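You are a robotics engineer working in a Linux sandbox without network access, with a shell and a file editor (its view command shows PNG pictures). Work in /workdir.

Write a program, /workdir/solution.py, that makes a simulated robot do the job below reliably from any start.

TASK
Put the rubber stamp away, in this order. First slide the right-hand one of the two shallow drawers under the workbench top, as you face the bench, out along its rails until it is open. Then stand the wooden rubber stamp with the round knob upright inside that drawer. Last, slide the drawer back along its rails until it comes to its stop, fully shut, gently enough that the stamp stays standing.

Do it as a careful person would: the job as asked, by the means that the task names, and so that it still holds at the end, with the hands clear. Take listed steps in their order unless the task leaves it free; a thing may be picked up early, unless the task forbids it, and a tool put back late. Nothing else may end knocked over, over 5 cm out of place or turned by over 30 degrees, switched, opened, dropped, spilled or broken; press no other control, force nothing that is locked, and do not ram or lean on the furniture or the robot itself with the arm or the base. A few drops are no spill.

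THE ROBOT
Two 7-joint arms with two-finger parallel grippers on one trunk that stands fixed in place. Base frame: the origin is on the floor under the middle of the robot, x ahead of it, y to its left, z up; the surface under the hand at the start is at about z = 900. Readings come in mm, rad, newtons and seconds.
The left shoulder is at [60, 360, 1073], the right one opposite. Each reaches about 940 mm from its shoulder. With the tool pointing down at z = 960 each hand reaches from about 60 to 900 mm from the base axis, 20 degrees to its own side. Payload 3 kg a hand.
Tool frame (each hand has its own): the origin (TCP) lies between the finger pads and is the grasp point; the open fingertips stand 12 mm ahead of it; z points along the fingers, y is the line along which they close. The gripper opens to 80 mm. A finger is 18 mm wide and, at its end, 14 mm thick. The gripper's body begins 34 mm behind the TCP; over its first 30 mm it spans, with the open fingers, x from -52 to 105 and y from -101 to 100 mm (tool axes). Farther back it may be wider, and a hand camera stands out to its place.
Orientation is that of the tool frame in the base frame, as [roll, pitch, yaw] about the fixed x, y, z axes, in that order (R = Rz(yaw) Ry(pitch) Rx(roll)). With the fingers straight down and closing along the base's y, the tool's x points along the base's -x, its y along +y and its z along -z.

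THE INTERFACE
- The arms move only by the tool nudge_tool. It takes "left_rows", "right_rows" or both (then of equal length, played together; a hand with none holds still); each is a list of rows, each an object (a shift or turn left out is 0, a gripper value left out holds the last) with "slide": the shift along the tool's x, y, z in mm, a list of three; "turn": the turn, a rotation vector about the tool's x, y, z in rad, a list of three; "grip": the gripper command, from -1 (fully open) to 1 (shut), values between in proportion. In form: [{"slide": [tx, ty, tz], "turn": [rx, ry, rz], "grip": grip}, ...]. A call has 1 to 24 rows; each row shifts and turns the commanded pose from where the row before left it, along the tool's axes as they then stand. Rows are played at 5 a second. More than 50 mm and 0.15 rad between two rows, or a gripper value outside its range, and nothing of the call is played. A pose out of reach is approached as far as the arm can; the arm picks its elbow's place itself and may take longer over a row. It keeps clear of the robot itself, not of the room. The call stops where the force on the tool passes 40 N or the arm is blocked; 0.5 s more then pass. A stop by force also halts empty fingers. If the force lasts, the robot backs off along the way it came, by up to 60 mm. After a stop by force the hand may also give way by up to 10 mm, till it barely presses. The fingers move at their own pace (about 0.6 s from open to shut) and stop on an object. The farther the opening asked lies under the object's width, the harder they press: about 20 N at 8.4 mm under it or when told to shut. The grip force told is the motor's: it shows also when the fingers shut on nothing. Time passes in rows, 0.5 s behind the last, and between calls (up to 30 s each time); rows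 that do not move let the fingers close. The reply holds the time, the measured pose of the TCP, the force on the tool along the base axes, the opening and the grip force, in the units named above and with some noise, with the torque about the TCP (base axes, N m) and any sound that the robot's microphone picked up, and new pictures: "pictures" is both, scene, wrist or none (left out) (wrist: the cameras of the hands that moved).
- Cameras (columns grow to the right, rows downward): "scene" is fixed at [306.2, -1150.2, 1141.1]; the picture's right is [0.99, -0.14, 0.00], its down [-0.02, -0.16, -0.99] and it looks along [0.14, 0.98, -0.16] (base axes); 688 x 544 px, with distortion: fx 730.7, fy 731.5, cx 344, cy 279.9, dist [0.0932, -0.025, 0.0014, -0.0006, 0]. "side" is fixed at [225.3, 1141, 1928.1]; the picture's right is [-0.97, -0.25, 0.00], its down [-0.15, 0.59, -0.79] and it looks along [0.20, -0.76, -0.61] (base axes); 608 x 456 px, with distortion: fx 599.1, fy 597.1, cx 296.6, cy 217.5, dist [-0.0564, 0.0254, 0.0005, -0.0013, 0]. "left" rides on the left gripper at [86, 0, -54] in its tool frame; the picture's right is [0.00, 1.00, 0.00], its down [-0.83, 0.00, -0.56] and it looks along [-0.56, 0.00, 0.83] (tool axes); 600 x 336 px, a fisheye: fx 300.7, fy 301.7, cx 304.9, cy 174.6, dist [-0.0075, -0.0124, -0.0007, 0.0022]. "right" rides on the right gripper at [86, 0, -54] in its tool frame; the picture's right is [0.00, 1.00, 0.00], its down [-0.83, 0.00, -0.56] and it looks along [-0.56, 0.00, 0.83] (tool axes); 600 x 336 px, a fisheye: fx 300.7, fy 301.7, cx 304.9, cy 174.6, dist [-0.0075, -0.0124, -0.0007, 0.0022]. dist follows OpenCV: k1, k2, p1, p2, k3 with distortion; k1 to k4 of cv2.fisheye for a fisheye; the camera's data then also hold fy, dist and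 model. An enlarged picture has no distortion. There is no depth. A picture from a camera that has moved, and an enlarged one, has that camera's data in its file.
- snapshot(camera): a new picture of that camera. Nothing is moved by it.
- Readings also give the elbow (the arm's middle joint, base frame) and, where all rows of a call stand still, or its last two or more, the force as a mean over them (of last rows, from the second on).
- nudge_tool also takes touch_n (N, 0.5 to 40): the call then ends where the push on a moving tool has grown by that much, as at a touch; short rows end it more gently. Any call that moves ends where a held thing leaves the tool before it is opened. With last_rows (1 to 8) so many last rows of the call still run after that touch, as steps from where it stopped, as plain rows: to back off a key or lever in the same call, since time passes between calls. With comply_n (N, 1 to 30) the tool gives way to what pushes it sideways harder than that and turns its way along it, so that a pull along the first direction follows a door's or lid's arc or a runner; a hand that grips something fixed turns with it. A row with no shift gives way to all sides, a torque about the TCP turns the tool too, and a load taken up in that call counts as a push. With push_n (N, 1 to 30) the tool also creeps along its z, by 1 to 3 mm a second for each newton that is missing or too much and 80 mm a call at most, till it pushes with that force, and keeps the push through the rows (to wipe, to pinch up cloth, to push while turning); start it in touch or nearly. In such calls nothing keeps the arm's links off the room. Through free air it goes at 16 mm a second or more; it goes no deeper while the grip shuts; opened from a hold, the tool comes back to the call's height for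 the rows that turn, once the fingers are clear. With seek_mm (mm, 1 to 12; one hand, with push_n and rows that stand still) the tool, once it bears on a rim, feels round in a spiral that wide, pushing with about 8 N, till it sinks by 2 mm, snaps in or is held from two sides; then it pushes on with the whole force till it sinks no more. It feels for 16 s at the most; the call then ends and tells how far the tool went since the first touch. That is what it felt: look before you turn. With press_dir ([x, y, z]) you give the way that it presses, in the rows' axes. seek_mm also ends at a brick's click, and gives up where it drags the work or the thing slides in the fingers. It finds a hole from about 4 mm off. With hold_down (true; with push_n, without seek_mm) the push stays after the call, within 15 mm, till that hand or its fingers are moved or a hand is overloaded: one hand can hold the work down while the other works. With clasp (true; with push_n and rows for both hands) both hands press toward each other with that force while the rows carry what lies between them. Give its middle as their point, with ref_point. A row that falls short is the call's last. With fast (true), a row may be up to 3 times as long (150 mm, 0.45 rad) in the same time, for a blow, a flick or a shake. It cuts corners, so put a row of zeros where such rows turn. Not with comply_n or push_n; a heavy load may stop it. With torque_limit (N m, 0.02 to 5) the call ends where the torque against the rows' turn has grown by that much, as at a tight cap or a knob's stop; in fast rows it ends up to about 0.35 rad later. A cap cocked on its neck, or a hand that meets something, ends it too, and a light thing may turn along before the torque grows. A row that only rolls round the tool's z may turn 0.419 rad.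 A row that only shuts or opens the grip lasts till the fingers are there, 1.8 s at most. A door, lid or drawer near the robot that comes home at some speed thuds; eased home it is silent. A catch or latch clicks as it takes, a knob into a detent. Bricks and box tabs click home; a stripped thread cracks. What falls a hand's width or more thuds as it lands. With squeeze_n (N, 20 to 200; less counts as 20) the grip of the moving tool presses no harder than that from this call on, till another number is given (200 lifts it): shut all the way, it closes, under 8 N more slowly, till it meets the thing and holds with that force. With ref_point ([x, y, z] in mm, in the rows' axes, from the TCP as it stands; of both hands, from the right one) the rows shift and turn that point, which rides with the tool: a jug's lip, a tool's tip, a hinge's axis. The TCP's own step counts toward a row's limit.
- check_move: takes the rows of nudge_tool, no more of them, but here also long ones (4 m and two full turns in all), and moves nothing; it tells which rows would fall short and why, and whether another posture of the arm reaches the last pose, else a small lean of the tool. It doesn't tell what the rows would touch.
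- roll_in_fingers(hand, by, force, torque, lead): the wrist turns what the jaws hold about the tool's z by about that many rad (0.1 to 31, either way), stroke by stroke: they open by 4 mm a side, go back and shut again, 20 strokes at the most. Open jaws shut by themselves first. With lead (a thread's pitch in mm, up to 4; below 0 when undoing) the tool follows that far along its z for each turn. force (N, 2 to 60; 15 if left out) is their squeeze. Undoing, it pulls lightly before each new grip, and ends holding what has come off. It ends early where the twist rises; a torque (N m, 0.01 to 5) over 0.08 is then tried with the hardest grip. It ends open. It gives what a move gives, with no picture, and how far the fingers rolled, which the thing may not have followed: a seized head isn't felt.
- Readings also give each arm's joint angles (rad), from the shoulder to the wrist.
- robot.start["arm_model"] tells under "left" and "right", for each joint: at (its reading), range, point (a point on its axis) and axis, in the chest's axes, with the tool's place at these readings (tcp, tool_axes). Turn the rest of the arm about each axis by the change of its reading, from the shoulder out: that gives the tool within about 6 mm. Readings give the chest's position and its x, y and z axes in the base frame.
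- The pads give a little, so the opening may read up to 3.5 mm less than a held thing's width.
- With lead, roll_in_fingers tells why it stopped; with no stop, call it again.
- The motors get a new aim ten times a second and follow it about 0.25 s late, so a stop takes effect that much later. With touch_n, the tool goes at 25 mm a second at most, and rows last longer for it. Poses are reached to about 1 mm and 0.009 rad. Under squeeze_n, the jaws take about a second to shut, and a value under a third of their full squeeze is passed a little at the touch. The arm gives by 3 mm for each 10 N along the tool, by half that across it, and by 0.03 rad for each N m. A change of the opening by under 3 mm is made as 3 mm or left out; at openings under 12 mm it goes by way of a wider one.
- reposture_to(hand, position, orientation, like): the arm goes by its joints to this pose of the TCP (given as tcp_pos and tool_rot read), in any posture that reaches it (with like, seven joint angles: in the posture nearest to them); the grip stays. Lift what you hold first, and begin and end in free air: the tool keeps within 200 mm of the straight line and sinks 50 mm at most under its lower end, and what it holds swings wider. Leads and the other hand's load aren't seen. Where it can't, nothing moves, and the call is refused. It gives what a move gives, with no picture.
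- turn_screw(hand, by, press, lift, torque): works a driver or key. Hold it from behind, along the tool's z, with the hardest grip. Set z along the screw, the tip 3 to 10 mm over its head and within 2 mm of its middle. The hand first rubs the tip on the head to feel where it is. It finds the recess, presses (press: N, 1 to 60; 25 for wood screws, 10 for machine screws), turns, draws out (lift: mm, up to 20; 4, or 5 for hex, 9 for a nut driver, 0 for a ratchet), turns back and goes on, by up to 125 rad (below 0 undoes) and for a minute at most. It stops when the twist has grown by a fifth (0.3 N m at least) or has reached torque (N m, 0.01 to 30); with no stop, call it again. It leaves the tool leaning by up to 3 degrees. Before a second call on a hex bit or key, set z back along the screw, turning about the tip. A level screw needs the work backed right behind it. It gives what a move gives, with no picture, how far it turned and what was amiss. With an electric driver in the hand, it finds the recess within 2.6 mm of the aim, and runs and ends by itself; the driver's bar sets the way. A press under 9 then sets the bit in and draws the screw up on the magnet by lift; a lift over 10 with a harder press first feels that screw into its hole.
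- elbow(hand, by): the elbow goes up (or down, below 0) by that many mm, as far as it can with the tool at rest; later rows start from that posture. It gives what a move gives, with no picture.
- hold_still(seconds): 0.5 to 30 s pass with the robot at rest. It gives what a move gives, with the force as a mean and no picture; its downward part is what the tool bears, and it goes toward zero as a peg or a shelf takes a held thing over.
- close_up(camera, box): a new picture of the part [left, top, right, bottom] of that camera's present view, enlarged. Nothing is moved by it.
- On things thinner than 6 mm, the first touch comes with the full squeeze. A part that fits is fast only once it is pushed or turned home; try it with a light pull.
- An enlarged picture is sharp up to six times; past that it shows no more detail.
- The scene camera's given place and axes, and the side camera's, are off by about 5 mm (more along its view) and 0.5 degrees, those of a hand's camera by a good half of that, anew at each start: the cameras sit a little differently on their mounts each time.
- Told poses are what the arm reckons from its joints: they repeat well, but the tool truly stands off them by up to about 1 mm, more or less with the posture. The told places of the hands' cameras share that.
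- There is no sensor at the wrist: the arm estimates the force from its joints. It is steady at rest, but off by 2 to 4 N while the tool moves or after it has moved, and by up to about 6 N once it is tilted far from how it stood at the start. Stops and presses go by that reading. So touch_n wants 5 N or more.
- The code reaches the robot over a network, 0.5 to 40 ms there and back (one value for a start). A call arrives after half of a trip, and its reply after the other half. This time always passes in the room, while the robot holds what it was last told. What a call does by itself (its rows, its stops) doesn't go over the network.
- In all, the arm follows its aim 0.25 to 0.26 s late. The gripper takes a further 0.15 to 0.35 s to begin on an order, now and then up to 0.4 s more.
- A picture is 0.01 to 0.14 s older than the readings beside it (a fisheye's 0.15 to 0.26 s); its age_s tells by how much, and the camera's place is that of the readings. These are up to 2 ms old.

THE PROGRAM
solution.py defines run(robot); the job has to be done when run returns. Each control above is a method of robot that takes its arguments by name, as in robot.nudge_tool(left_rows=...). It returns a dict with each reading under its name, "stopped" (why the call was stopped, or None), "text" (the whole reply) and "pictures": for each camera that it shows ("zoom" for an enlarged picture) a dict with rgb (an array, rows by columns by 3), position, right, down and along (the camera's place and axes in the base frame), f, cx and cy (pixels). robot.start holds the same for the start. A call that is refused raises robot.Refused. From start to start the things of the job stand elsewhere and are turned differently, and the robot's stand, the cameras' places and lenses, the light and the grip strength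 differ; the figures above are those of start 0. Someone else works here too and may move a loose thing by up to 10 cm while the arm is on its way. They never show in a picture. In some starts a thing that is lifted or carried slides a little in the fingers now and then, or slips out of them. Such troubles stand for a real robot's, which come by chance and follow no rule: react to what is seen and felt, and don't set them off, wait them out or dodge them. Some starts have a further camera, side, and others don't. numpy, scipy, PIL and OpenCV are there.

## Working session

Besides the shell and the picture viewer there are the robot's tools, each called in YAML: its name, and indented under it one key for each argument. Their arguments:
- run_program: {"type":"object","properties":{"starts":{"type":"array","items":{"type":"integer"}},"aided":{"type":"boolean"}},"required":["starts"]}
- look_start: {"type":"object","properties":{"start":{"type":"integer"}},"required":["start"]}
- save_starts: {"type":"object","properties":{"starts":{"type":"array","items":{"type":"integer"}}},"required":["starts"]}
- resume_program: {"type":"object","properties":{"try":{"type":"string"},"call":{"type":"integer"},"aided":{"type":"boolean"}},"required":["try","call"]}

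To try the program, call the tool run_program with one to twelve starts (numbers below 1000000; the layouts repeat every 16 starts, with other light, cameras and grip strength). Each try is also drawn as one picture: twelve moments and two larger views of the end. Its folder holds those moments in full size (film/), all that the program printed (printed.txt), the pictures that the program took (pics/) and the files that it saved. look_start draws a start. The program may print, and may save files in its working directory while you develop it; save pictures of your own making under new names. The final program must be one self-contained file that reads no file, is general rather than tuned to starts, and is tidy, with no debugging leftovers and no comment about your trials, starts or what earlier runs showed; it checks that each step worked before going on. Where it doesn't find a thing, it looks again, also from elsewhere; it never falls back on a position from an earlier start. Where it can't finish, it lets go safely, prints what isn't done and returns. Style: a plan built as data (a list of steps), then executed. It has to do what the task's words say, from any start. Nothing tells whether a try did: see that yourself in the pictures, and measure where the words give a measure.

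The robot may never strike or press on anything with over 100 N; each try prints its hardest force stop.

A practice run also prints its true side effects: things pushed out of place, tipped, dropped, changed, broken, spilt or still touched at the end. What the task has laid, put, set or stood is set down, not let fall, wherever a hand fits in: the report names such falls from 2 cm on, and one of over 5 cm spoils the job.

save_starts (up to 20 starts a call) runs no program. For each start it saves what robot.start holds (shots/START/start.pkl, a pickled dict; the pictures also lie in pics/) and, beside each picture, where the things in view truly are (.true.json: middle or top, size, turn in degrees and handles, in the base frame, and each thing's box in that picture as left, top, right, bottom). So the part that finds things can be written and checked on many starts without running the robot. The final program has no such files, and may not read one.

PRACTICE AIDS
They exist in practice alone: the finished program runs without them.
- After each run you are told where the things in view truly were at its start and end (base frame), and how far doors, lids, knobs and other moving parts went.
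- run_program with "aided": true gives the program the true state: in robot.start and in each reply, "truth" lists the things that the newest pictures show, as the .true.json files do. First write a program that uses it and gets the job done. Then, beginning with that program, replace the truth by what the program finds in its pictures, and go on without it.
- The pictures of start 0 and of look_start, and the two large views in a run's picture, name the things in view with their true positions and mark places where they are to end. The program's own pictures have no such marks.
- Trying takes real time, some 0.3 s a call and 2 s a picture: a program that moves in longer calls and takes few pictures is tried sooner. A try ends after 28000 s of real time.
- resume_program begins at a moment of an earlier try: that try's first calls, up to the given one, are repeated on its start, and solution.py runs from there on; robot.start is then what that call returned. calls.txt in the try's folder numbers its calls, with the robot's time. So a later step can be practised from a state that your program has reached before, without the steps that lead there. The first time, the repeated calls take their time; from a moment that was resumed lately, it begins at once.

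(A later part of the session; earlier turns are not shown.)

run_program:
  starts: [80015,80014,80013,80012,80011,80010,80009,80008]
  aided: false

```text
start 80015: the program ran to its end; ended at 178 s after 107 calls; force stops 0; side effects: none; picture: runs/038_start80015/film.png
truly, at the start (base frame, mm): right dispatch bench drawer middle [662.0, -533.0, 778.0], slid to 0.0 (shut 0.0, open 415.0); rubber stamp middle [486.0, -561.0, 939.0], turned 122.0 degrees; desk fan vanes middle [446.0, -828.0, 1165.0], turned to 0.0 degrees (shut 0.0, open 180.0); desk fan speed dial middle [426.0, -808.0, 947.0], turned to 0.0 degrees (shut 0.0, open 120.0); desk fan middle [476.0, -858.0, 1099.0], turned -135.0 degrees; sponge middle [699.0, -670.0, 916.0]
truly, at the end (base frame, mm): right dispatch bench drawer middle [662.0, -533.0, 778.0], slid to 0.0 (shut 0.0, open 415.0); rubber stamp middle [528.0, -600.0, 786.0], turned 102.0 degrees; desk fan vanes middle [446.0, -828.0, 1165.0], turned to 0.0 degrees (shut 0.0, open 180.0)
truly, parts that move: right dispatch bench drawer slides from 0 (shut) to 415 (open) mm: 0 at the start, 0 to 233.6 on the way, 0 at the end; desk fan vanes turns from 0 (shut) to 180 (open) degrees: 0 at the start, 0 to 0 on the way, 0 at the end; desk fan speed dial turns from 0 (shut) to 120 (open) degrees: 0 at the start, 0 to 0 on the way, 0 at the end; ink pad lid turns from 0 (shut) to 180 (open) degrees: 180 at the start, 180 to 180 on the way, 180 at the end; spray bottle trigger turns from 0 (shut) to 20 (open) degrees: -0 at the start, -0 to -0 on the way, -0 at the end
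The stamp stands in the drawer and the drawer is shut.

start 80014: the program ran to its end; ended at 229 s after 118 calls; force stops 0; side effects: none; picture: runs/038_start80014/film.png
truly, at the start (base frame, mm): right dispatch bench drawer middle [845.0, 91.0, 778.0], slid to 0.0 (shut 0.0, open 415.0); rubber stamp middle [864.0, 83.0, 939.0], turned 128.0 degrees; desk fan vanes middle [901.0, -270.0, 1165.0], turned to 0.0 degrees (shut 0.0, open 180.0); stock card middle [738.0, 300.0, 900.0], turned -85.0 degrees; stock card middle [748.0, 460.0, 900.0], turned -90.0 degrees; desk fan speed dial middle [873.0, -270.0, 947.0], turned to 0.0 degrees (shut 0.0, open 120.0); desk fan middle [943.0, -270.0, 1099.0], turned -90.0 degrees; boxed bulb middle [778.0, 620.0, 957.0], turned -77.0 degrees; sponge middle [968.0, 20.0, 916.0]
truly, at the end (base frame, mm): right dispatch bench drawer middle [845.0, 91.0, 778.0], slid to 0.0 (shut 0.0, open 415.0); rubber stamp middle [890.0, 86.0, 786.0], turned 57.0 degrees
truly, parts that move: right dispatch bench drawer slides from 0 (shut) to 415 (open) mm: 0 at the start, 0 to 415 on the way, 0 at the end; desk fan vanes turns from 0 (shut) to 180 (open) degrees: 0 at the start, 0 to 0 on the way, 0 at the end; desk fan speed dial turns from 0 (shut) to 120 (open) degrees: 0 at the start, 0 to 0 on the way, 0 at the end; ink pad lid turns from 0 (shut) to 180 (open) degrees: 180 at the start, 180 to 180 on the way, 180 at the end; spray bottle trigger turns from 0 (shut) to 20 (open) degrees: -0 at the start, -0 to -0 on the way, -0 at the end
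The stamp stands in the drawer and the drawer is shut.

start 80013: the program ran to its end; ended at 232 s after 120 calls; force stops 0; side effects: none; picture: runs/038_start80013/film.png
truly, at the start (base frame, mm): right dispatch bench drawer middle [845.0, 41.0, 778.0], slid to 0.0 (shut 0.0, open 415.0); rubber stamp middle [917.0, 277.0, 939.0], turned -76.0 degrees; stock card middle [748.0, 410.0, 900.0], turned -90.0 degrees; boxed bulb middle [778.0, 570.0, 957.0], turned -77.0 degrees; stock card middle [738.0, 250.0, 900.0], turned -85.0 degrees; desk fan vanes middle [901.0, -320.0, 1165.0], turned to 0.0 degrees (shut 0.0, open 180.0); boxed bulb middle [748.0, 680.0, 957.0], turned -90.0 degrees; sponge middle [968.0, -30.0, 916.0]; desk fan speed dial middle [873.0, -320.0, 947.0], turned to 0.0 degrees (shut 0.0, open 120.0); front open carton flap middle [953.0, 600.0, 1078.0], turned to 135.0 degrees (shut 0.0, open 150.0)
truly, at the end (base frame, mm): right dispatch bench drawer middle [845.0, 41.0, 778.0], slid to -0.0 (shut 0.0, open 415.0); rubber stamp middle [892.0, 183.0, 786.0], turned -160.0 degrees
truly, parts that move: right dispatch bench drawer slides from 0 (shut) to 415 (open) mm: 0 at the start, 0 to 415 on the way, -0 at the end; desk fan vanes turns from 0 (shut) to 180 (open) degrees: 0 at the start, 0 to 0 on the way, 0 at the end; desk fan speed dial turns from 0 (shut) to 120 (open) degrees: 0 at the start, 0 to 0 on the way, 0 at the end; front open carton flap turns from 0 (shut) to 150 (open) degrees: 135 at the start, 135 to 135 on the way, 135 at the end; ink pad lid turns from 0 (shut) to 180 (open) degrees: 180 at the start, 180 to 180 on the way, 180 at the end; right open carton flap turns from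 0 (shut) to 150 (open) degrees: 118 at the start, 118 to 118 on the way, 118 at the end
The stamp stands in the drawer and the drawer is shut.

start 80012: the program ran to its end; ended at 197 s after 109 calls; force stops 0; side effects: none; picture: runs/038_start80012/film.png
truly, at the start (base frame, mm): right dispatch bench drawer middle [895.0, -9.0, 778.0], slid to 0.0 (shut 0.0, open 415.0); rubber stamp middle [757.0, -24.0, 939.0], turned -129.0 degrees; stock card middle [788.0, 200.0, 900.0], turned -85.0 degrees
truly, at the end (base frame, mm): right dispatch bench drawer middle [895.0, -9.0, 778.0], slid to 0.0 (shut 0.0, open 415.0); rubber stamp middle [943.0, -25.0, 786.0], turned -154.0 degrees
truly, parts that move: right dispatch bench drawer slides from 0 (shut) to 415 (open) mm: 0 at the start, 0 to 415 on the way, 0 at the end; ink pad lid turns from 0 (shut) to 180 (open) degrees: 180 at the start, 180 to 180 on the way, 180 at the end; desk fan speed dial turns from 0 (shut) to 120 (open) degrees: 0 at the start, 0 to 0 on the way, 0 at the end; desk fan vanes turns from 0 (shut) to 180 (open) degrees: 0 at the start, 0 to 0 on the way, 0 at the end
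The stamp stands in the drawer and the drawer is shut.

start 80011: the program ran to its end; ended at 223 s after 117 calls; force stops 0; side effects: none; picture: runs/038_start80011/film.png
truly, at the start (base frame, mm): right dispatch bench drawer middle [845.0, 41.0, 778.0], slid to 0.0 (shut 0.0, open 415.0); rubber stamp middle [795.0, -70.0, 939.0], turned -35.0 degrees; stock card middle [738.0, 250.0, 900.0], turned -85.0 degrees; desk fan vanes middle [901.0, -320.0, 1165.0], turned to 0.0 degrees (shut 0.0, open 180.0); stock card middle [748.0, 410.0, 900.0], turned -90.0 degrees; ink pad middle [841.0, 160.0, 907.0], turned -90.0 degrees; desk fan speed dial middle [873.0, -320.0, 947.0], turned to 0.0 degrees (shut 0.0, open 120.0); desk fan middle [943.0, -320.0, 1099.0], turned -90.0 degrees; ink pad lid middle [913.0, 160.0, 902.0], turned to 180.0 degrees (shut 0.0, open 180.0); boxed bulb middle [778.0, 570.0, 957.0], turned -77.0 degrees
truly, at the end (base frame, mm): right dispatch bench drawer middle [845.0, 41.0, 778.0], slid to 0.0 (shut 0.0, open 415.0); rubber stamp middle [892.0, -69.0, 786.0], turned 33.0 degrees
truly, parts that move: right dispatch bench drawer slides from 0 (shut) to 415 (open) mm: 0 at the start, 0 to 415 on the way, 0 at the end; desk fan vanes turns from 0 (shut) to 180 (open) degrees: 0 at the start, 0 to 0 on the way, 0 at the end; desk fan speed dial turns from 0 (shut) to 120 (open) degrees: 0 at the start, 0 to 0 on the way, 0 at the end; ink pad lid turns from 0 (shut) to 180 (open) degrees: 180 at the start, 180 to 180 on the way, 180 at the end; spray bottle trigger turns from 0 (shut) to 20 (open) degrees: -0 at the start, -0 to -0 on the way, -0 at the end
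The stamp stands in the drawer and the drawer is shut.

start 80010: the program ran to its end; ended at 219 s after 113 calls; force stops 0; side effects: none; picture: runs/038_start80010/film.png
truly, at the start (base frame, mm): right dispatch bench drawer middle [795.0, 41.0, 778.0], slid to 0.0 (shut 0.0, open 415.0); rubber stamp middle [716.0, 8.0, 939.0], turned 46.0 degrees; stock card middle [688.0, 250.0, 900.0], turned -85.0 degrees; stock card middle [698.0, 410.0, 900.0], turned -90.0 degrees; boxed bulb middle [728.0, 570.0, 957.0], turned -77.0 degrees; desk fan vanes middle [851.0, -320.0, 1165.0], turned to 0.0 degrees (shut 0.0, open 180.0); ink pad middle [830.0, 160.0, 907.0], turned -90.0 degrees; desk fan speed dial middle [823.0, -320.0, 947.0], turned to 0.0 degrees (shut 0.0, open 120.0); front open carton flap middle [903.0, 600.0, 1078.0], turned to 135.0 degrees (shut 0.0, open 150.0); boxed bulb middle [698.0, 680.0, 957.0], turned -90.0 degrees; desk fan middle [893.0, -320.0, 1099.0], turned -90.0 degrees; ink pad lid middle [902.0, 160.0, 902.0], turned to 180.0 degrees (shut 0.0, open 180.0); right open carton flap middle [1028.0, 450.0, 1082.0], turned to 118.0 degrees (shut 0.0, open 150.0)
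truly, at the end (base frame, mm): right dispatch bench drawer middle [795.0, 41.0, 778.0], slid to 0.0 (shut 0.0, open 415.0); rubber stamp middle [846.0, 5.0, 786.0], turned 31.0 degrees
truly, parts that move: right dispatch bench drawer slides from 0 (shut) to 415 (open) mm: 0 at the start, 0 to 415 on the way, 0 at the end; desk fan vanes turns from 0 (shut) to 180 (open) degrees: 0 at the start, 0 to 0 on the way, 0 at the end; desk fan speed dial turns from 0 (shut) to 120 (open) degrees: 0 at the start, 0 to 0 on the way, 0 at the end; front open carton flap turns from 0 (shut) to 150 (open) degrees: 135 at the start, 135 to 135 on the way, 135 at the end; ink pad lid turns from 0 (shut) to 180 (open) degrees: 180 at the start, 180 to 180 on the way, 180 at the end; right open carton flap turns from 0 (shut) to 150 (open) degrees: 118 at the start, 118 to 118 on the way, 118 at the end
The stamp stands in the drawer and the drawer is shut.

start 80009: the program ran to its end; ended at 229 s after 117 calls; force stops 0; side effects: none; picture: runs/038_start80009/film.png
truly, at the start (base frame, mm): right dispatch bench drawer middle [795.0, 91.0, 778.0], slid to 0.0 (shut 0.0, open 415.0); rubber stamp middle [809.0, 33.0, 939.0], turned -177.0 degrees; stock card middle [688.0, 300.0, 900.0], turned -85.0 degrees; stock card middle [698.0, 460.0, 900.0], turned -90.0 degrees; desk fan vanes middle [851.0, -270.0, 1165.0], turned to 0.0 degrees (shut 0.0, open 180.0); ink pad middle [798.0, 210.0, 907.0], turned -90.0 degrees; desk fan speed dial middle [823.0, -270.0, 947.0], turned to 0.0 degrees (shut 0.0, open 120.0); desk fan middle [893.0, -270.0, 1099.0], turned -90.0 degrees; boxed bulb middle [728.0, 620.0, 957.0], turned -77.0 degrees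; ink pad lid middle [870.0, 210.0, 902.0], turned to 180.0 degrees (shut 0.0, open 180.0)
truly, at the end (base frame, mm): right dispatch bench drawer middle [795.0, 91.0, 778.0], slid to 0.0 (shut 0.0, open 415.0); rubber stamp middle [844.0, 33.0, 786.0], turned 117.0 degrees
truly, parts that move: right dispatch bench drawer slides from 0 (shut) to 415 (open) mm: 0 at the start, 0 to 415 on the way, 0 at the end; desk fan vanes turns from 0 (shut) to 180 (open) degrees: 0 at the start, 0 to 0 on the way, 0 at the end; desk fan speed dial turns from 0 (shut) to 120 (open) degrees: 0 at the start, 0 to 0 on the way, 0 at the end; ink pad lid turns from 0 (shut) to 180 (open) degrees: 180 at the start, 180 to 180 on the way, 180 at the end; spray bottle trigger turns from 0 (shut) to 20 (open) degrees: -0 at the start, -0 to -0 on the way, -0 at the end
The stamp stands in the drawer and the drawer is shut.

start 80008: the program ran to its end; ended at 231 s after 123 calls; force stops 0; side effects: none; picture: runs/038_start80008/film.png
truly, at the start (base frame, mm): right dispatch bench drawer middle [745.0, 141.0, 778.0], slid to 0.0 (shut 0.0, open 415.0); rubber stamp middle [867.0, 366.0, 939.0], turned -29.0 degrees; desk fan vanes middle [801.0, -220.0, 1165.0], turned to 0.0 degrees (shut 0.0, open 180.0); desk fan speed dial middle [773.0, -220.0, 947.0], turned to 0.0 degrees (shut 0.0, open 120.0); desk fan middle [843.0, -220.0, 1099.0], turned -90.0 degrees; sponge middle [868.0, 70.0, 916.0]; stock card middle [648.0, 510.0, 900.0], turned -90.0 degrees; boxed bulb middle [678.0, 670.0, 957.0], turned -77.0 degrees; stock card middle [638.0, 350.0, 900.0], turned -85.0 degrees; boxed bulb middle [648.0, 780.0, 957.0], turned -90.0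 degrees
truly, at the end (base frame, mm): right dispatch bench drawer middle [745.0, 141.0, 778.0], slid to 0.0 (shut 0.0, open 415.0); rubber stamp middle [795.0, 292.0, 786.0], turned 16.0 degrees; stock card middle [638.0, 350.0, 900.0], turned -85.0 degrees; stock card middle [648.0, 510.0, 900.0], turned -90.0 degrees
truly, parts that move: right dispatch bench drawer slides from 0 (shut) to 415 (open) mm: 0 at the start, 0 to 415 on the way, 0 at the end; desk fan vanes turns from 0 (shut) to 180 (open) degrees: 0 at the start, 0 to 0 on the way, 0 at the end; desk fan speed dial turns from 0 (shut) to 120 (open) degrees: 0 at the start, 0 to 0 on the way, 0 at the end; right open carton flap turns from 0 (shut) to 150 (open) degrees: 118 at the start, 118 to 118 on the way, 118 at the end; ink pad lid turns from 0 (shut) to 180 (open) degrees: 180 at the start, 180 to 180 on the way, 180 at the end; front open carton flap turns from 0 (shut) to 150 (open) degrees: 135 at the start, 135 to 135 on the way, 135 at the end
The stamp stands in the drawer and the drawer is shut.
```

run_program:
  starts: [80007,80006,80005,80004,80003,80002,80001,80000]
  aided: false

```text
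start 80007: the program ran to its end; ended at 227 s after 118 calls; force stops 0; side effects: none; picture: runs/039_start80007/film.png
truly, at the start (base frame, mm): right dispatch bench drawer middle [845.0, 91.0, 778.0], slid to 0.0 (shut 0.0, open 415.0); rubber stamp middle [698.0, -8.0, 939.0], turned -38.0 degrees; stock card middle [738.0, 300.0, 900.0], turned -85.0 degrees; desk fan vanes middle [901.0, -270.0, 1165.0], turned to 0.0 degrees (shut 0.0, open 180.0); stock card middle [748.0, 460.0, 900.0], turned -90.0 degrees; desk fan speed dial middle [873.0, -270.0, 947.0], turned to 0.0 degrees (shut 0.0, open 120.0); desk fan middle [943.0, -270.0, 1099.0], turned -90.0 degrees; boxed bulb middle [778.0, 620.0, 957.0], turned -77.0 degrees
truly, at the end (base frame, mm): right dispatch bench drawer middle [845.0, 91.0, 778.0], slid to 0.0 (shut 0.0, open 415.0); rubber stamp middle [895.0, -4.0, 786.0], turned -27.0 degrees
truly, parts that move: right dispatch bench drawer slides from 0 (shut) to 415 (open) mm: 0 at the start, 0 to 415 on the way, 0 at the end; desk fan vanes turns from 0 (shut) to 180 (open) degrees: 0 at the start, 0 to 0 on the way, 0 at the end; desk fan speed dial turns from 0 (shut) to 120 (open) degrees: 0 at the start, 0 to 0 on the way, 0 at the end; ink pad lid turns from 0 (shut) to 180 (open) degrees: 180 at the start, 180 to 180 on the way, 180 at the end
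The stamp stands in the drawer and the drawer is shut.

start 80006: the program ran to its end; ended at 220 s after 119 calls; force stops 0; side effects: none; picture: runs/039_start80006/film.png
truly, at the start (base frame, mm): right dispatch bench drawer middle [745.0, 141.0, 778.0], slid to 0.0 (shut 0.0, open 415.0); rubber stamp middle [704.0, 122.0, 939.0], turned -122.0 degrees; desk fan vanes middle [801.0, -220.0, 1165.0], turned to 0.0 degrees (shut 0.0, open 180.0); stock card middle [648.0, 510.0, 900.0], turned -90.0 degrees; stock card middle [638.0, 350.0, 900.0], turned -85.0 degrees; desk fan speed dial middle [773.0, -220.0, 947.0], turned to 0.0 degrees (shut 0.0, open 120.0); desk fan middle [843.0, -220.0, 1099.0], turned -90.0 degrees; boxed bulb middle [678.0, 670.0, 957.0], turned -77.0 degrees; boxed bulb middle [648.0, 780.0, 957.0], turned -90.0 degrees; sponge middle [868.0, 70.0, 916.0]; front open carton flap middle [853.0, 700.0, 1078.0], turned to 135.0 degrees (shut 0.0, open 150.0); ink pad middle [832.0, 210.0, 907.0], turned -90.0 degrees
truly, at the end (base frame, mm): right dispatch bench drawer middle [745.0, 141.0, 778.0], slid to -0.0 (shut 0.0, open 415.0); rubber stamp middle [797.0, 125.0, 786.0], turned -137.0 degrees; stock card middle [638.0, 350.0, 900.0], turned -85.0 degrees; stock card middle [648.0, 510.0, 900.0], turned -90.0 degrees
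truly, parts that move: right dispatch bench drawer slides from 0 (shut) to 415 (open) mm: 0 at the start, 0 to 415 on the way, -0 at the end; desk fan vanes turns from 0 (shut) to 180 (open) degrees: 0 at the start, 0 to 0 on the way, 0 at the end; desk fan speed dial turns from 0 (shut) to 120 (open) degrees: 0 at the start, 0 to 0 on the way, 0 at the end; front open carton flap turns from 0 (shut) to 150 (open) degrees: 135 at the start, 135 to 135 on the way, 135 at the end; ink pad lid turns from 0 (shut) to 180 (open) degrees: 180 at the start, 180 to 180 on the way, 180 at the end; spray bottle trigger turns from 0 (shut) to 20 (open) degrees: -0 at the start, -0 to -0 on the way, -0 at the end
The stamp stands in the drawer and the drawer is shut.

start 80005: the program ran to its end; ended at 223 s after 118 calls; force stops 0; side effects: none; picture: runs/039_start80005/film.png
truly, at the start (base frame, mm): right dispatch bench drawer middle [845.0, 91.0, 778.0], slid to 0.0 (shut 0.0, open 415.0); rubber stamp middle [725.0, 88.0, 939.0], turned 86.0 degrees; stock card middle [738.0, 300.0, 900.0], turned -85.0 degrees; desk fan vanes middle [901.0, -270.0, 1165.0], turned to 0.0 degrees (shut 0.0, open 180.0); stock card middle [748.0, 460.0, 900.0], turned -90.0 degrees; desk fan speed dial middle [873.0, -270.0, 947.0], turned to 0.0 degrees (shut 0.0, open 120.0); desk fan middle [943.0, -270.0, 1099.0], turned -90.0 degrees
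truly, at the end (base frame, mm): right dispatch bench drawer middle [845.0, 91.0, 778.0], slid to -0.0 (shut 0.0, open 415.0); rubber stamp middle [895.0, 89.0, 786.0], turned 75.0 degrees
truly, parts that move: right dispatch bench drawer slides from 0 (shut) to 415 (open) mm: 0 at the start, 0 to 415 on the way, -0 at the end; desk fan vanes turns from 0 (shut) to 180 (open) degrees: 0 at the start, 0 to 0 on the way, 0 at the end; desk fan speed dial turns from 0 (shut) to 120 (open) degrees: 0 at the start, 0 to 0 on the way, 0 at the end; ink pad lid turns from 0 (shut) to 180 (open) degrees: 180 at the start, 180 to 180 on the way, 180 at the end
The stamp stands in the drawer and the drawer is shut.

start 80004: the program ran to its end; ended at 235 s after 119 calls; force stops 0; side effects: none; picture: runs/039_start80004/film.png
truly, at the start (base frame, mm): right dispatch bench drawer middle [845.0, 91.0, 778.0], slid to 0.0 (shut 0.0, open 415.0); rubber stamp middle [846.0, 276.0, 939.0], turned -33.0 degrees; stock card middle [738.0, 300.0, 900.0], turned -85.0 degrees; stock card middle [748.0, 460.0, 900.0], turned -90.0 degrees
truly, at the end (base frame, mm): right dispatch bench drawer middle [845.0, 91.0, 778.0], slid to 0.0 (shut 0.0, open 415.0); rubber stamp middle [892.0, 238.0, 786.0], turned 18.0 degrees
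truly, parts that move: right dispatch bench drawer slides from 0 (shut) to 415 (open) mm: 0 at the start, 0 to 415 on the way, 0 at the end; ink pad lid turns from 0 (shut) to 180 (open) degrees: 180 at the start, 180 to 180 on the way, 180 at the end; desk fan speed dial turns from 0 (shut) to 120 (open) degrees: 0 at the start, 0 to 0 on the way, 0 at the end; right open carton flap turns from 0 (shut) to 150 (open) degrees: 118 at the start, 118 to 118 on the way, 118 at the end; front open carton flap turns from 0 (shut) to 150 (open) degrees: 135 at the start, 135 to 135 on the way, 135 at the end
The stamp stands in the drawer and the drawer is shut.

start 80003: the program ran to its end; ended at 238 s after 123 calls; force stops 0; side effects: none; picture: runs/039_start80003/film.png
truly, at the start (base frame, mm): right dispatch bench drawer middle [845.0, 91.0, 778.0], slid to 0.0 (shut 0.0, open 415.0); rubber stamp middle [673.0, 169.0, 939.0], turned -167.0 degrees; stock card middle [738.0, 300.0, 900.0], turned -85.0 degrees; stock card middle [748.0, 460.0, 900.0], turned -90.0 degrees; desk fan vanes middle [901.0, -270.0, 1165.0], turned to 0.0 degrees (shut 0.0, open 180.0); boxed bulb middle [778.0, 620.0, 957.0], turned -77.0 degrees; desk fan speed dial middle [873.0, -270.0, 947.0], turned to 0.0 degrees (shut 0.0, open 120.0)
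truly, at the end (base frame, mm): right dispatch bench drawer middle [845.0, 91.0, 778.0], slid to 0.0 (shut 0.0, open 415.0); rubber stamp middle [892.0, 164.0, 786.0], turned -174.0 degrees
truly, parts that move: right dispatch bench drawer slides from 0 (shut) to 415 (open) mm: 0 at the start, 0 to 415 on the way, 0 at the end; desk fan vanes turns from 0 (shut) to 180 (open) degrees: 0 at the start, 0 to 0 on the way, 0 at the end; desk fan speed dial turns from 0 (shut) to 120 (open) degrees: 0 at the start, 0 to 0 on the way, 0 at the end; ink pad lid turns from 0 (shut) to 180 (open) degrees: 180 at the start, 180 to 180 on the way, 180 at the end
The stamp stands in the drawer and the drawer is shut.

start 80002: the program ran to its end; ended at 221 s after 117 calls; force stops 0; side effects: none; picture: runs/039_start80002/film.png
truly, at the start (base frame, mm): right dispatch bench drawer middle [795.0, 41.0, 778.0], slid to 0.0 (shut 0.0, open 415.0); rubber stamp middle [660.0, 70.0, 939.0], turned 54.0 degrees; stock card middle [688.0, 250.0, 900.0], turned -85.0 degrees; stock card middle [698.0, 410.0, 900.0], turned -90.0 degrees; desk fan vanes middle [851.0, -320.0, 1165.0], turned to 0.0 degrees (shut 0.0, open 180.0); desk fan speed dial middle [823.0, -320.0, 947.0], turned to 0.0 degrees (shut 0.0, open 120.0); boxed bulb middle [728.0, 570.0, 957.0], turned -77.0 degrees; desk fan middle [893.0, -320.0, 1099.0], turned -90.0 degrees; sponge middle [918.0, -30.0, 916.0]
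truly, at the end (base frame, mm): right dispatch bench drawer middle [795.0, 41.0, 778.0], slid to 0.0 (shut 0.0, open 415.0); rubber stamp middle [846.0, 68.0, 786.0], turned 42.0 degrees
truly, parts that move: right dispatch bench drawer slides from 0 (shut) to 415 (open) mm: 0 at the start, 0 to 415 on the way, 0 at the end; desk fan vanes turns from 0 (shut) to 180 (open) degrees: 0 at the start, 0 to 0 on the way, 0 at the end; desk fan speed dial turns from 0 (shut) to 120 (open) degrees: 0 at the start, 0 to 0 on the way, 0 at the end; ink pad lid turns from 0 (shut) to 180 (open) degrees: 180 at the start, 180 to 180 on the way, 180 at the end
The stamp stands in the drawer and the drawer is shut.

start 80001: the program ran to its end; ended at 231 s after 120 calls; force stops 0; side effects: none; picture: runs/039_start80001/film.png
truly, at the start (base frame, mm): right dispatch bench drawer middle [795.0, 91.0, 778.0], slid to 0.0 (shut 0.0, open 415.0); rubber stamp middle [703.0, 91.0, 939.0], turned -91.0 degrees; desk fan vanes middle [851.0, -270.0, 1165.0], turned to 0.0 degrees (shut 0.0, open 180.0); stock card middle [688.0, 300.0, 900.0], turned -85.0 degrees; stock card middle [698.0, 460.0, 900.0], turned -90.0 degrees; desk fan speed dial middle [823.0, -270.0, 947.0], turned to 0.0 degrees (shut 0.0, open 120.0); desk fan middle [893.0, -270.0, 1099.0], turned -90.0 degrees; ink pad middle [790.0, 210.0, 907.0], turned -90.0 degrees; boxed bulb middle [728.0, 620.0, 957.0], turned -77.0 degrees; ink pad lid middle [862.0, 210.0, 902.0], turned to 180.0 degrees (shut 0.0, open 180.0); boxed bulb middle [698.0, 730.0, 957.0], turned -90.0 degrees; sponge middle [918.0, 20.0, 916.0]
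truly, at the end (base frame, mm): right dispatch bench drawer middle [795.0, 91.0, 778.0], slid to 0.0 (shut 0.0, open 415.0); rubber stamp middle [845.0, 85.0, 786.0], turned -105.0 degrees
truly, parts that move: right dispatch bench drawer slides from 0 (shut) to 415 (open) mm: 0 at the start, 0 to 415 on the way, 0 at the end; desk fan vanes turns from 0 (shut) to 180 (open) degrees: 0 at the start, 0 to 0 on the way, 0 at the end; desk fan speed dial turns from 0 (shut) to 120 (open) degrees: 0 at the start, 0 to 0 on the way, 0 at the end; ink pad lid turns from 0 (shut) to 180 (open) degrees: 180 at the start, 180 to 180 on the way, 180 at the end
The stamp stands in the drawer and the drawer is shut.

start 80000: the program ran to its end; ended at 218 s after 118 calls; force stops 0; side effects: none; picture: runs/039_start80000/film.png
truly, at the start (base frame, mm): right dispatch bench drawer middle [795.0, -9.0, 778.0], slid to 0.0 (shut 0.0, open 415.0); rubber stamp middle [799.0, 105.0, 939.0], turned -138.0 degrees; stock card middle [688.0, 200.0, 900.0], turned -85.0 degrees; stock card middle [698.0, 360.0, 900.0], turned -90.0 degrees; desk fan vanes middle [851.0, -370.0, 1165.0], turned to 0.0 degrees (shut 0.0, open 180.0); desk fan speed dial middle [823.0, -370.0, 947.0], turned to 0.0 degrees (shut 0.0, open 120.0); desk fan middle [893.0, -370.0, 1099.0], turned -90.0 degrees; boxed bulb middle [728.0, 520.0, 957.0], turned -77.0 degrees; sponge middle [918.0, -80.0, 916.0]; boxed bulb middle [698.0, 630.0, 957.0], turned -90.0 degrees; ink pad middle [882.0, 157.0, 907.0], turned -90.0 degrees
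truly, at the end (base frame, mm): right dispatch bench drawer middle [795.0, -9.0, 778.0], slid to 0.0 (shut 0.0, open 415.0); rubber stamp middle [846.0, 101.0, 786.0], turned -119.0 degrees
truly, parts that move: right dispatch bench drawer slides from 0 (shut) to 415 (open) mm: 0 at the start, 0 to 415 on the way, 0 at the end; desk fan vanes turns from 0 (shut) to 180 (open) degrees: 0 at the start, 0 to 0 on the way, 0 at the end; desk fan speed dial turns from 0 (shut) to 120 (open) degrees: 0 at the start, 0 to 0 on the way, 0 at the end; ink pad lid turns from 0 (shut) to 180 (open) degrees: 180 at the start, 180 to 180 on the way, 180 at the end; right open carton flap turns from 0 (shut) to 150 (open) degrees: 118 at the start, 118 to 118 on the way, 118 at the end; spray bottle trigger turns from 0 (shut) to 20 (open) degrees: -0 at the start, -0 to -0 on the way, -0 at the end
The stamp stands in the drawer and the drawer is shut.
```

View /workdir/runs/039_start80000/film.png

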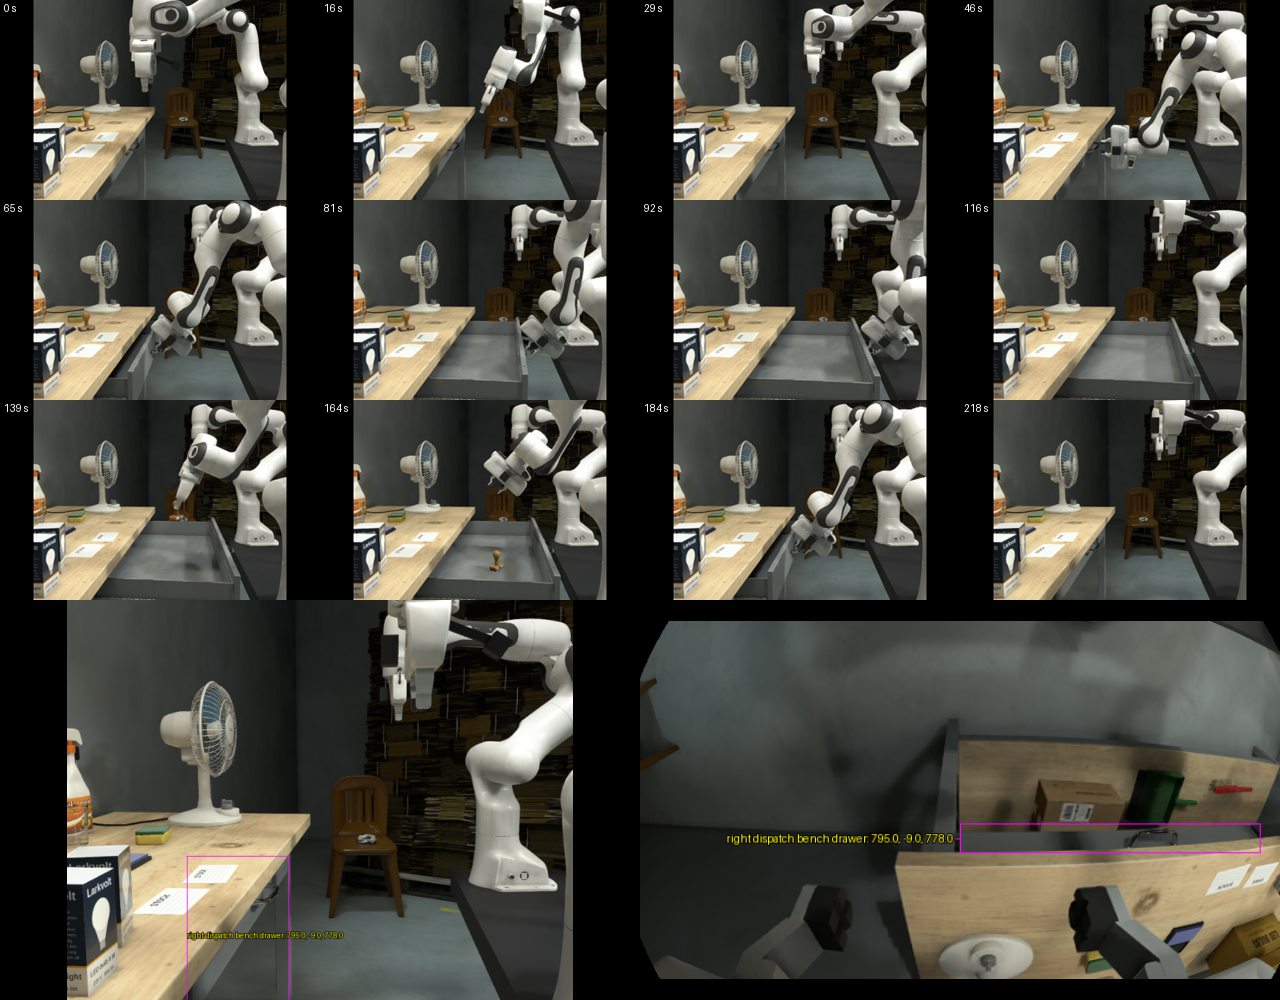

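```bash
cd /workdir && md5sum solution.py runs/039_start80000/solution.py runs/038_start80015/solution.py; grep -c "Could not" runs/038_*/printed.txt runs/039_*/printed.txt | awk -F: '{s+=$2} END{print "retries:",s}'; grep -n -i "truth\| open(\|imwrite\|debug\|pickle\|dlog" solution.py
```

```text
454102b69f0e4cc049dbec7dcfc09e34  solution.py
454102b69f0e4cc049dbec7dcfc09e34  runs/039_start80000/solution.py
454102b69f0e4cc049dbec7dcfc09e34  runs/038_start80015/solution.py
retries: 0
```

```bash
cd /workdir && for n in $(seq 112 127) $(seq 201 212) $(seq 400 415) 5008 5025 5042 5059 5076 5093 5110 5127 5144 5161 5178 5195 5212 5229 5246 5263; do d=$(ls -d runs/*_start$n | head -1); if grep -q "Could not\|Not done" $d/printed.txt; then echo "== $d"; grep "Could not\|Not done" $d/printed.txt | cut -c1-130 | uniq -c | head -8; fi; done
```

```text
== runs/018_start121
     10 Could not bring the hand to the stamp: the stamp is no longer where it was.
      1 Not done: bring the hand to the stamp; move the stamp; see the stamp standing in the drawer; slide the drawer in; ease the drawer 
== runs/018_start122
      1 Could not move the stamp: the held thing left the tool.
      1 Could not see the stamp standing in the drawer: it does not stand there yet.
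      1 Could not move the stamp: the held thing left the tool.
== runs/022_start202
      1 Could not move the stamp: the held thing left the tool.
      1 Could not bring the hand to the stamp: the stamp is not as it seemed from farther off.
== runs/022_start210
      1 Could not move the stamp: the held thing left the tool.
      1 Could not bring the hand to the stamp: something is in the way of the hand.
      1 Could not bring the hand to the stamp: the arm cannot reach that far.
      2 Could not find the stamp: the arm cannot reach that far.
      1 Not done: find the stamp; choose how to take the stamp; bring the hand to the stamp; move the stamp; see the stamp standing in the
== runs/030_start409
      1 Could not move the stamp: the held thing left the tool.
      1 Could not see the stamp standing in the drawer: it does not stand there yet.
== runs/031_start5042
      1 Could not move the stamp: the held thing left the tool.
== runs/031_start5093
      1 Could not move the stamp: the held thing left the tool.
      1 Could not bring the hand to the stamp: the stamp is not as it seemed from farther off.
      1 Could not see the stamp standing in the drawer: it does not stand there yet.
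== runs/032_start5246
      1 Could not slide the drawer open: the drawer does not open far enough.
```

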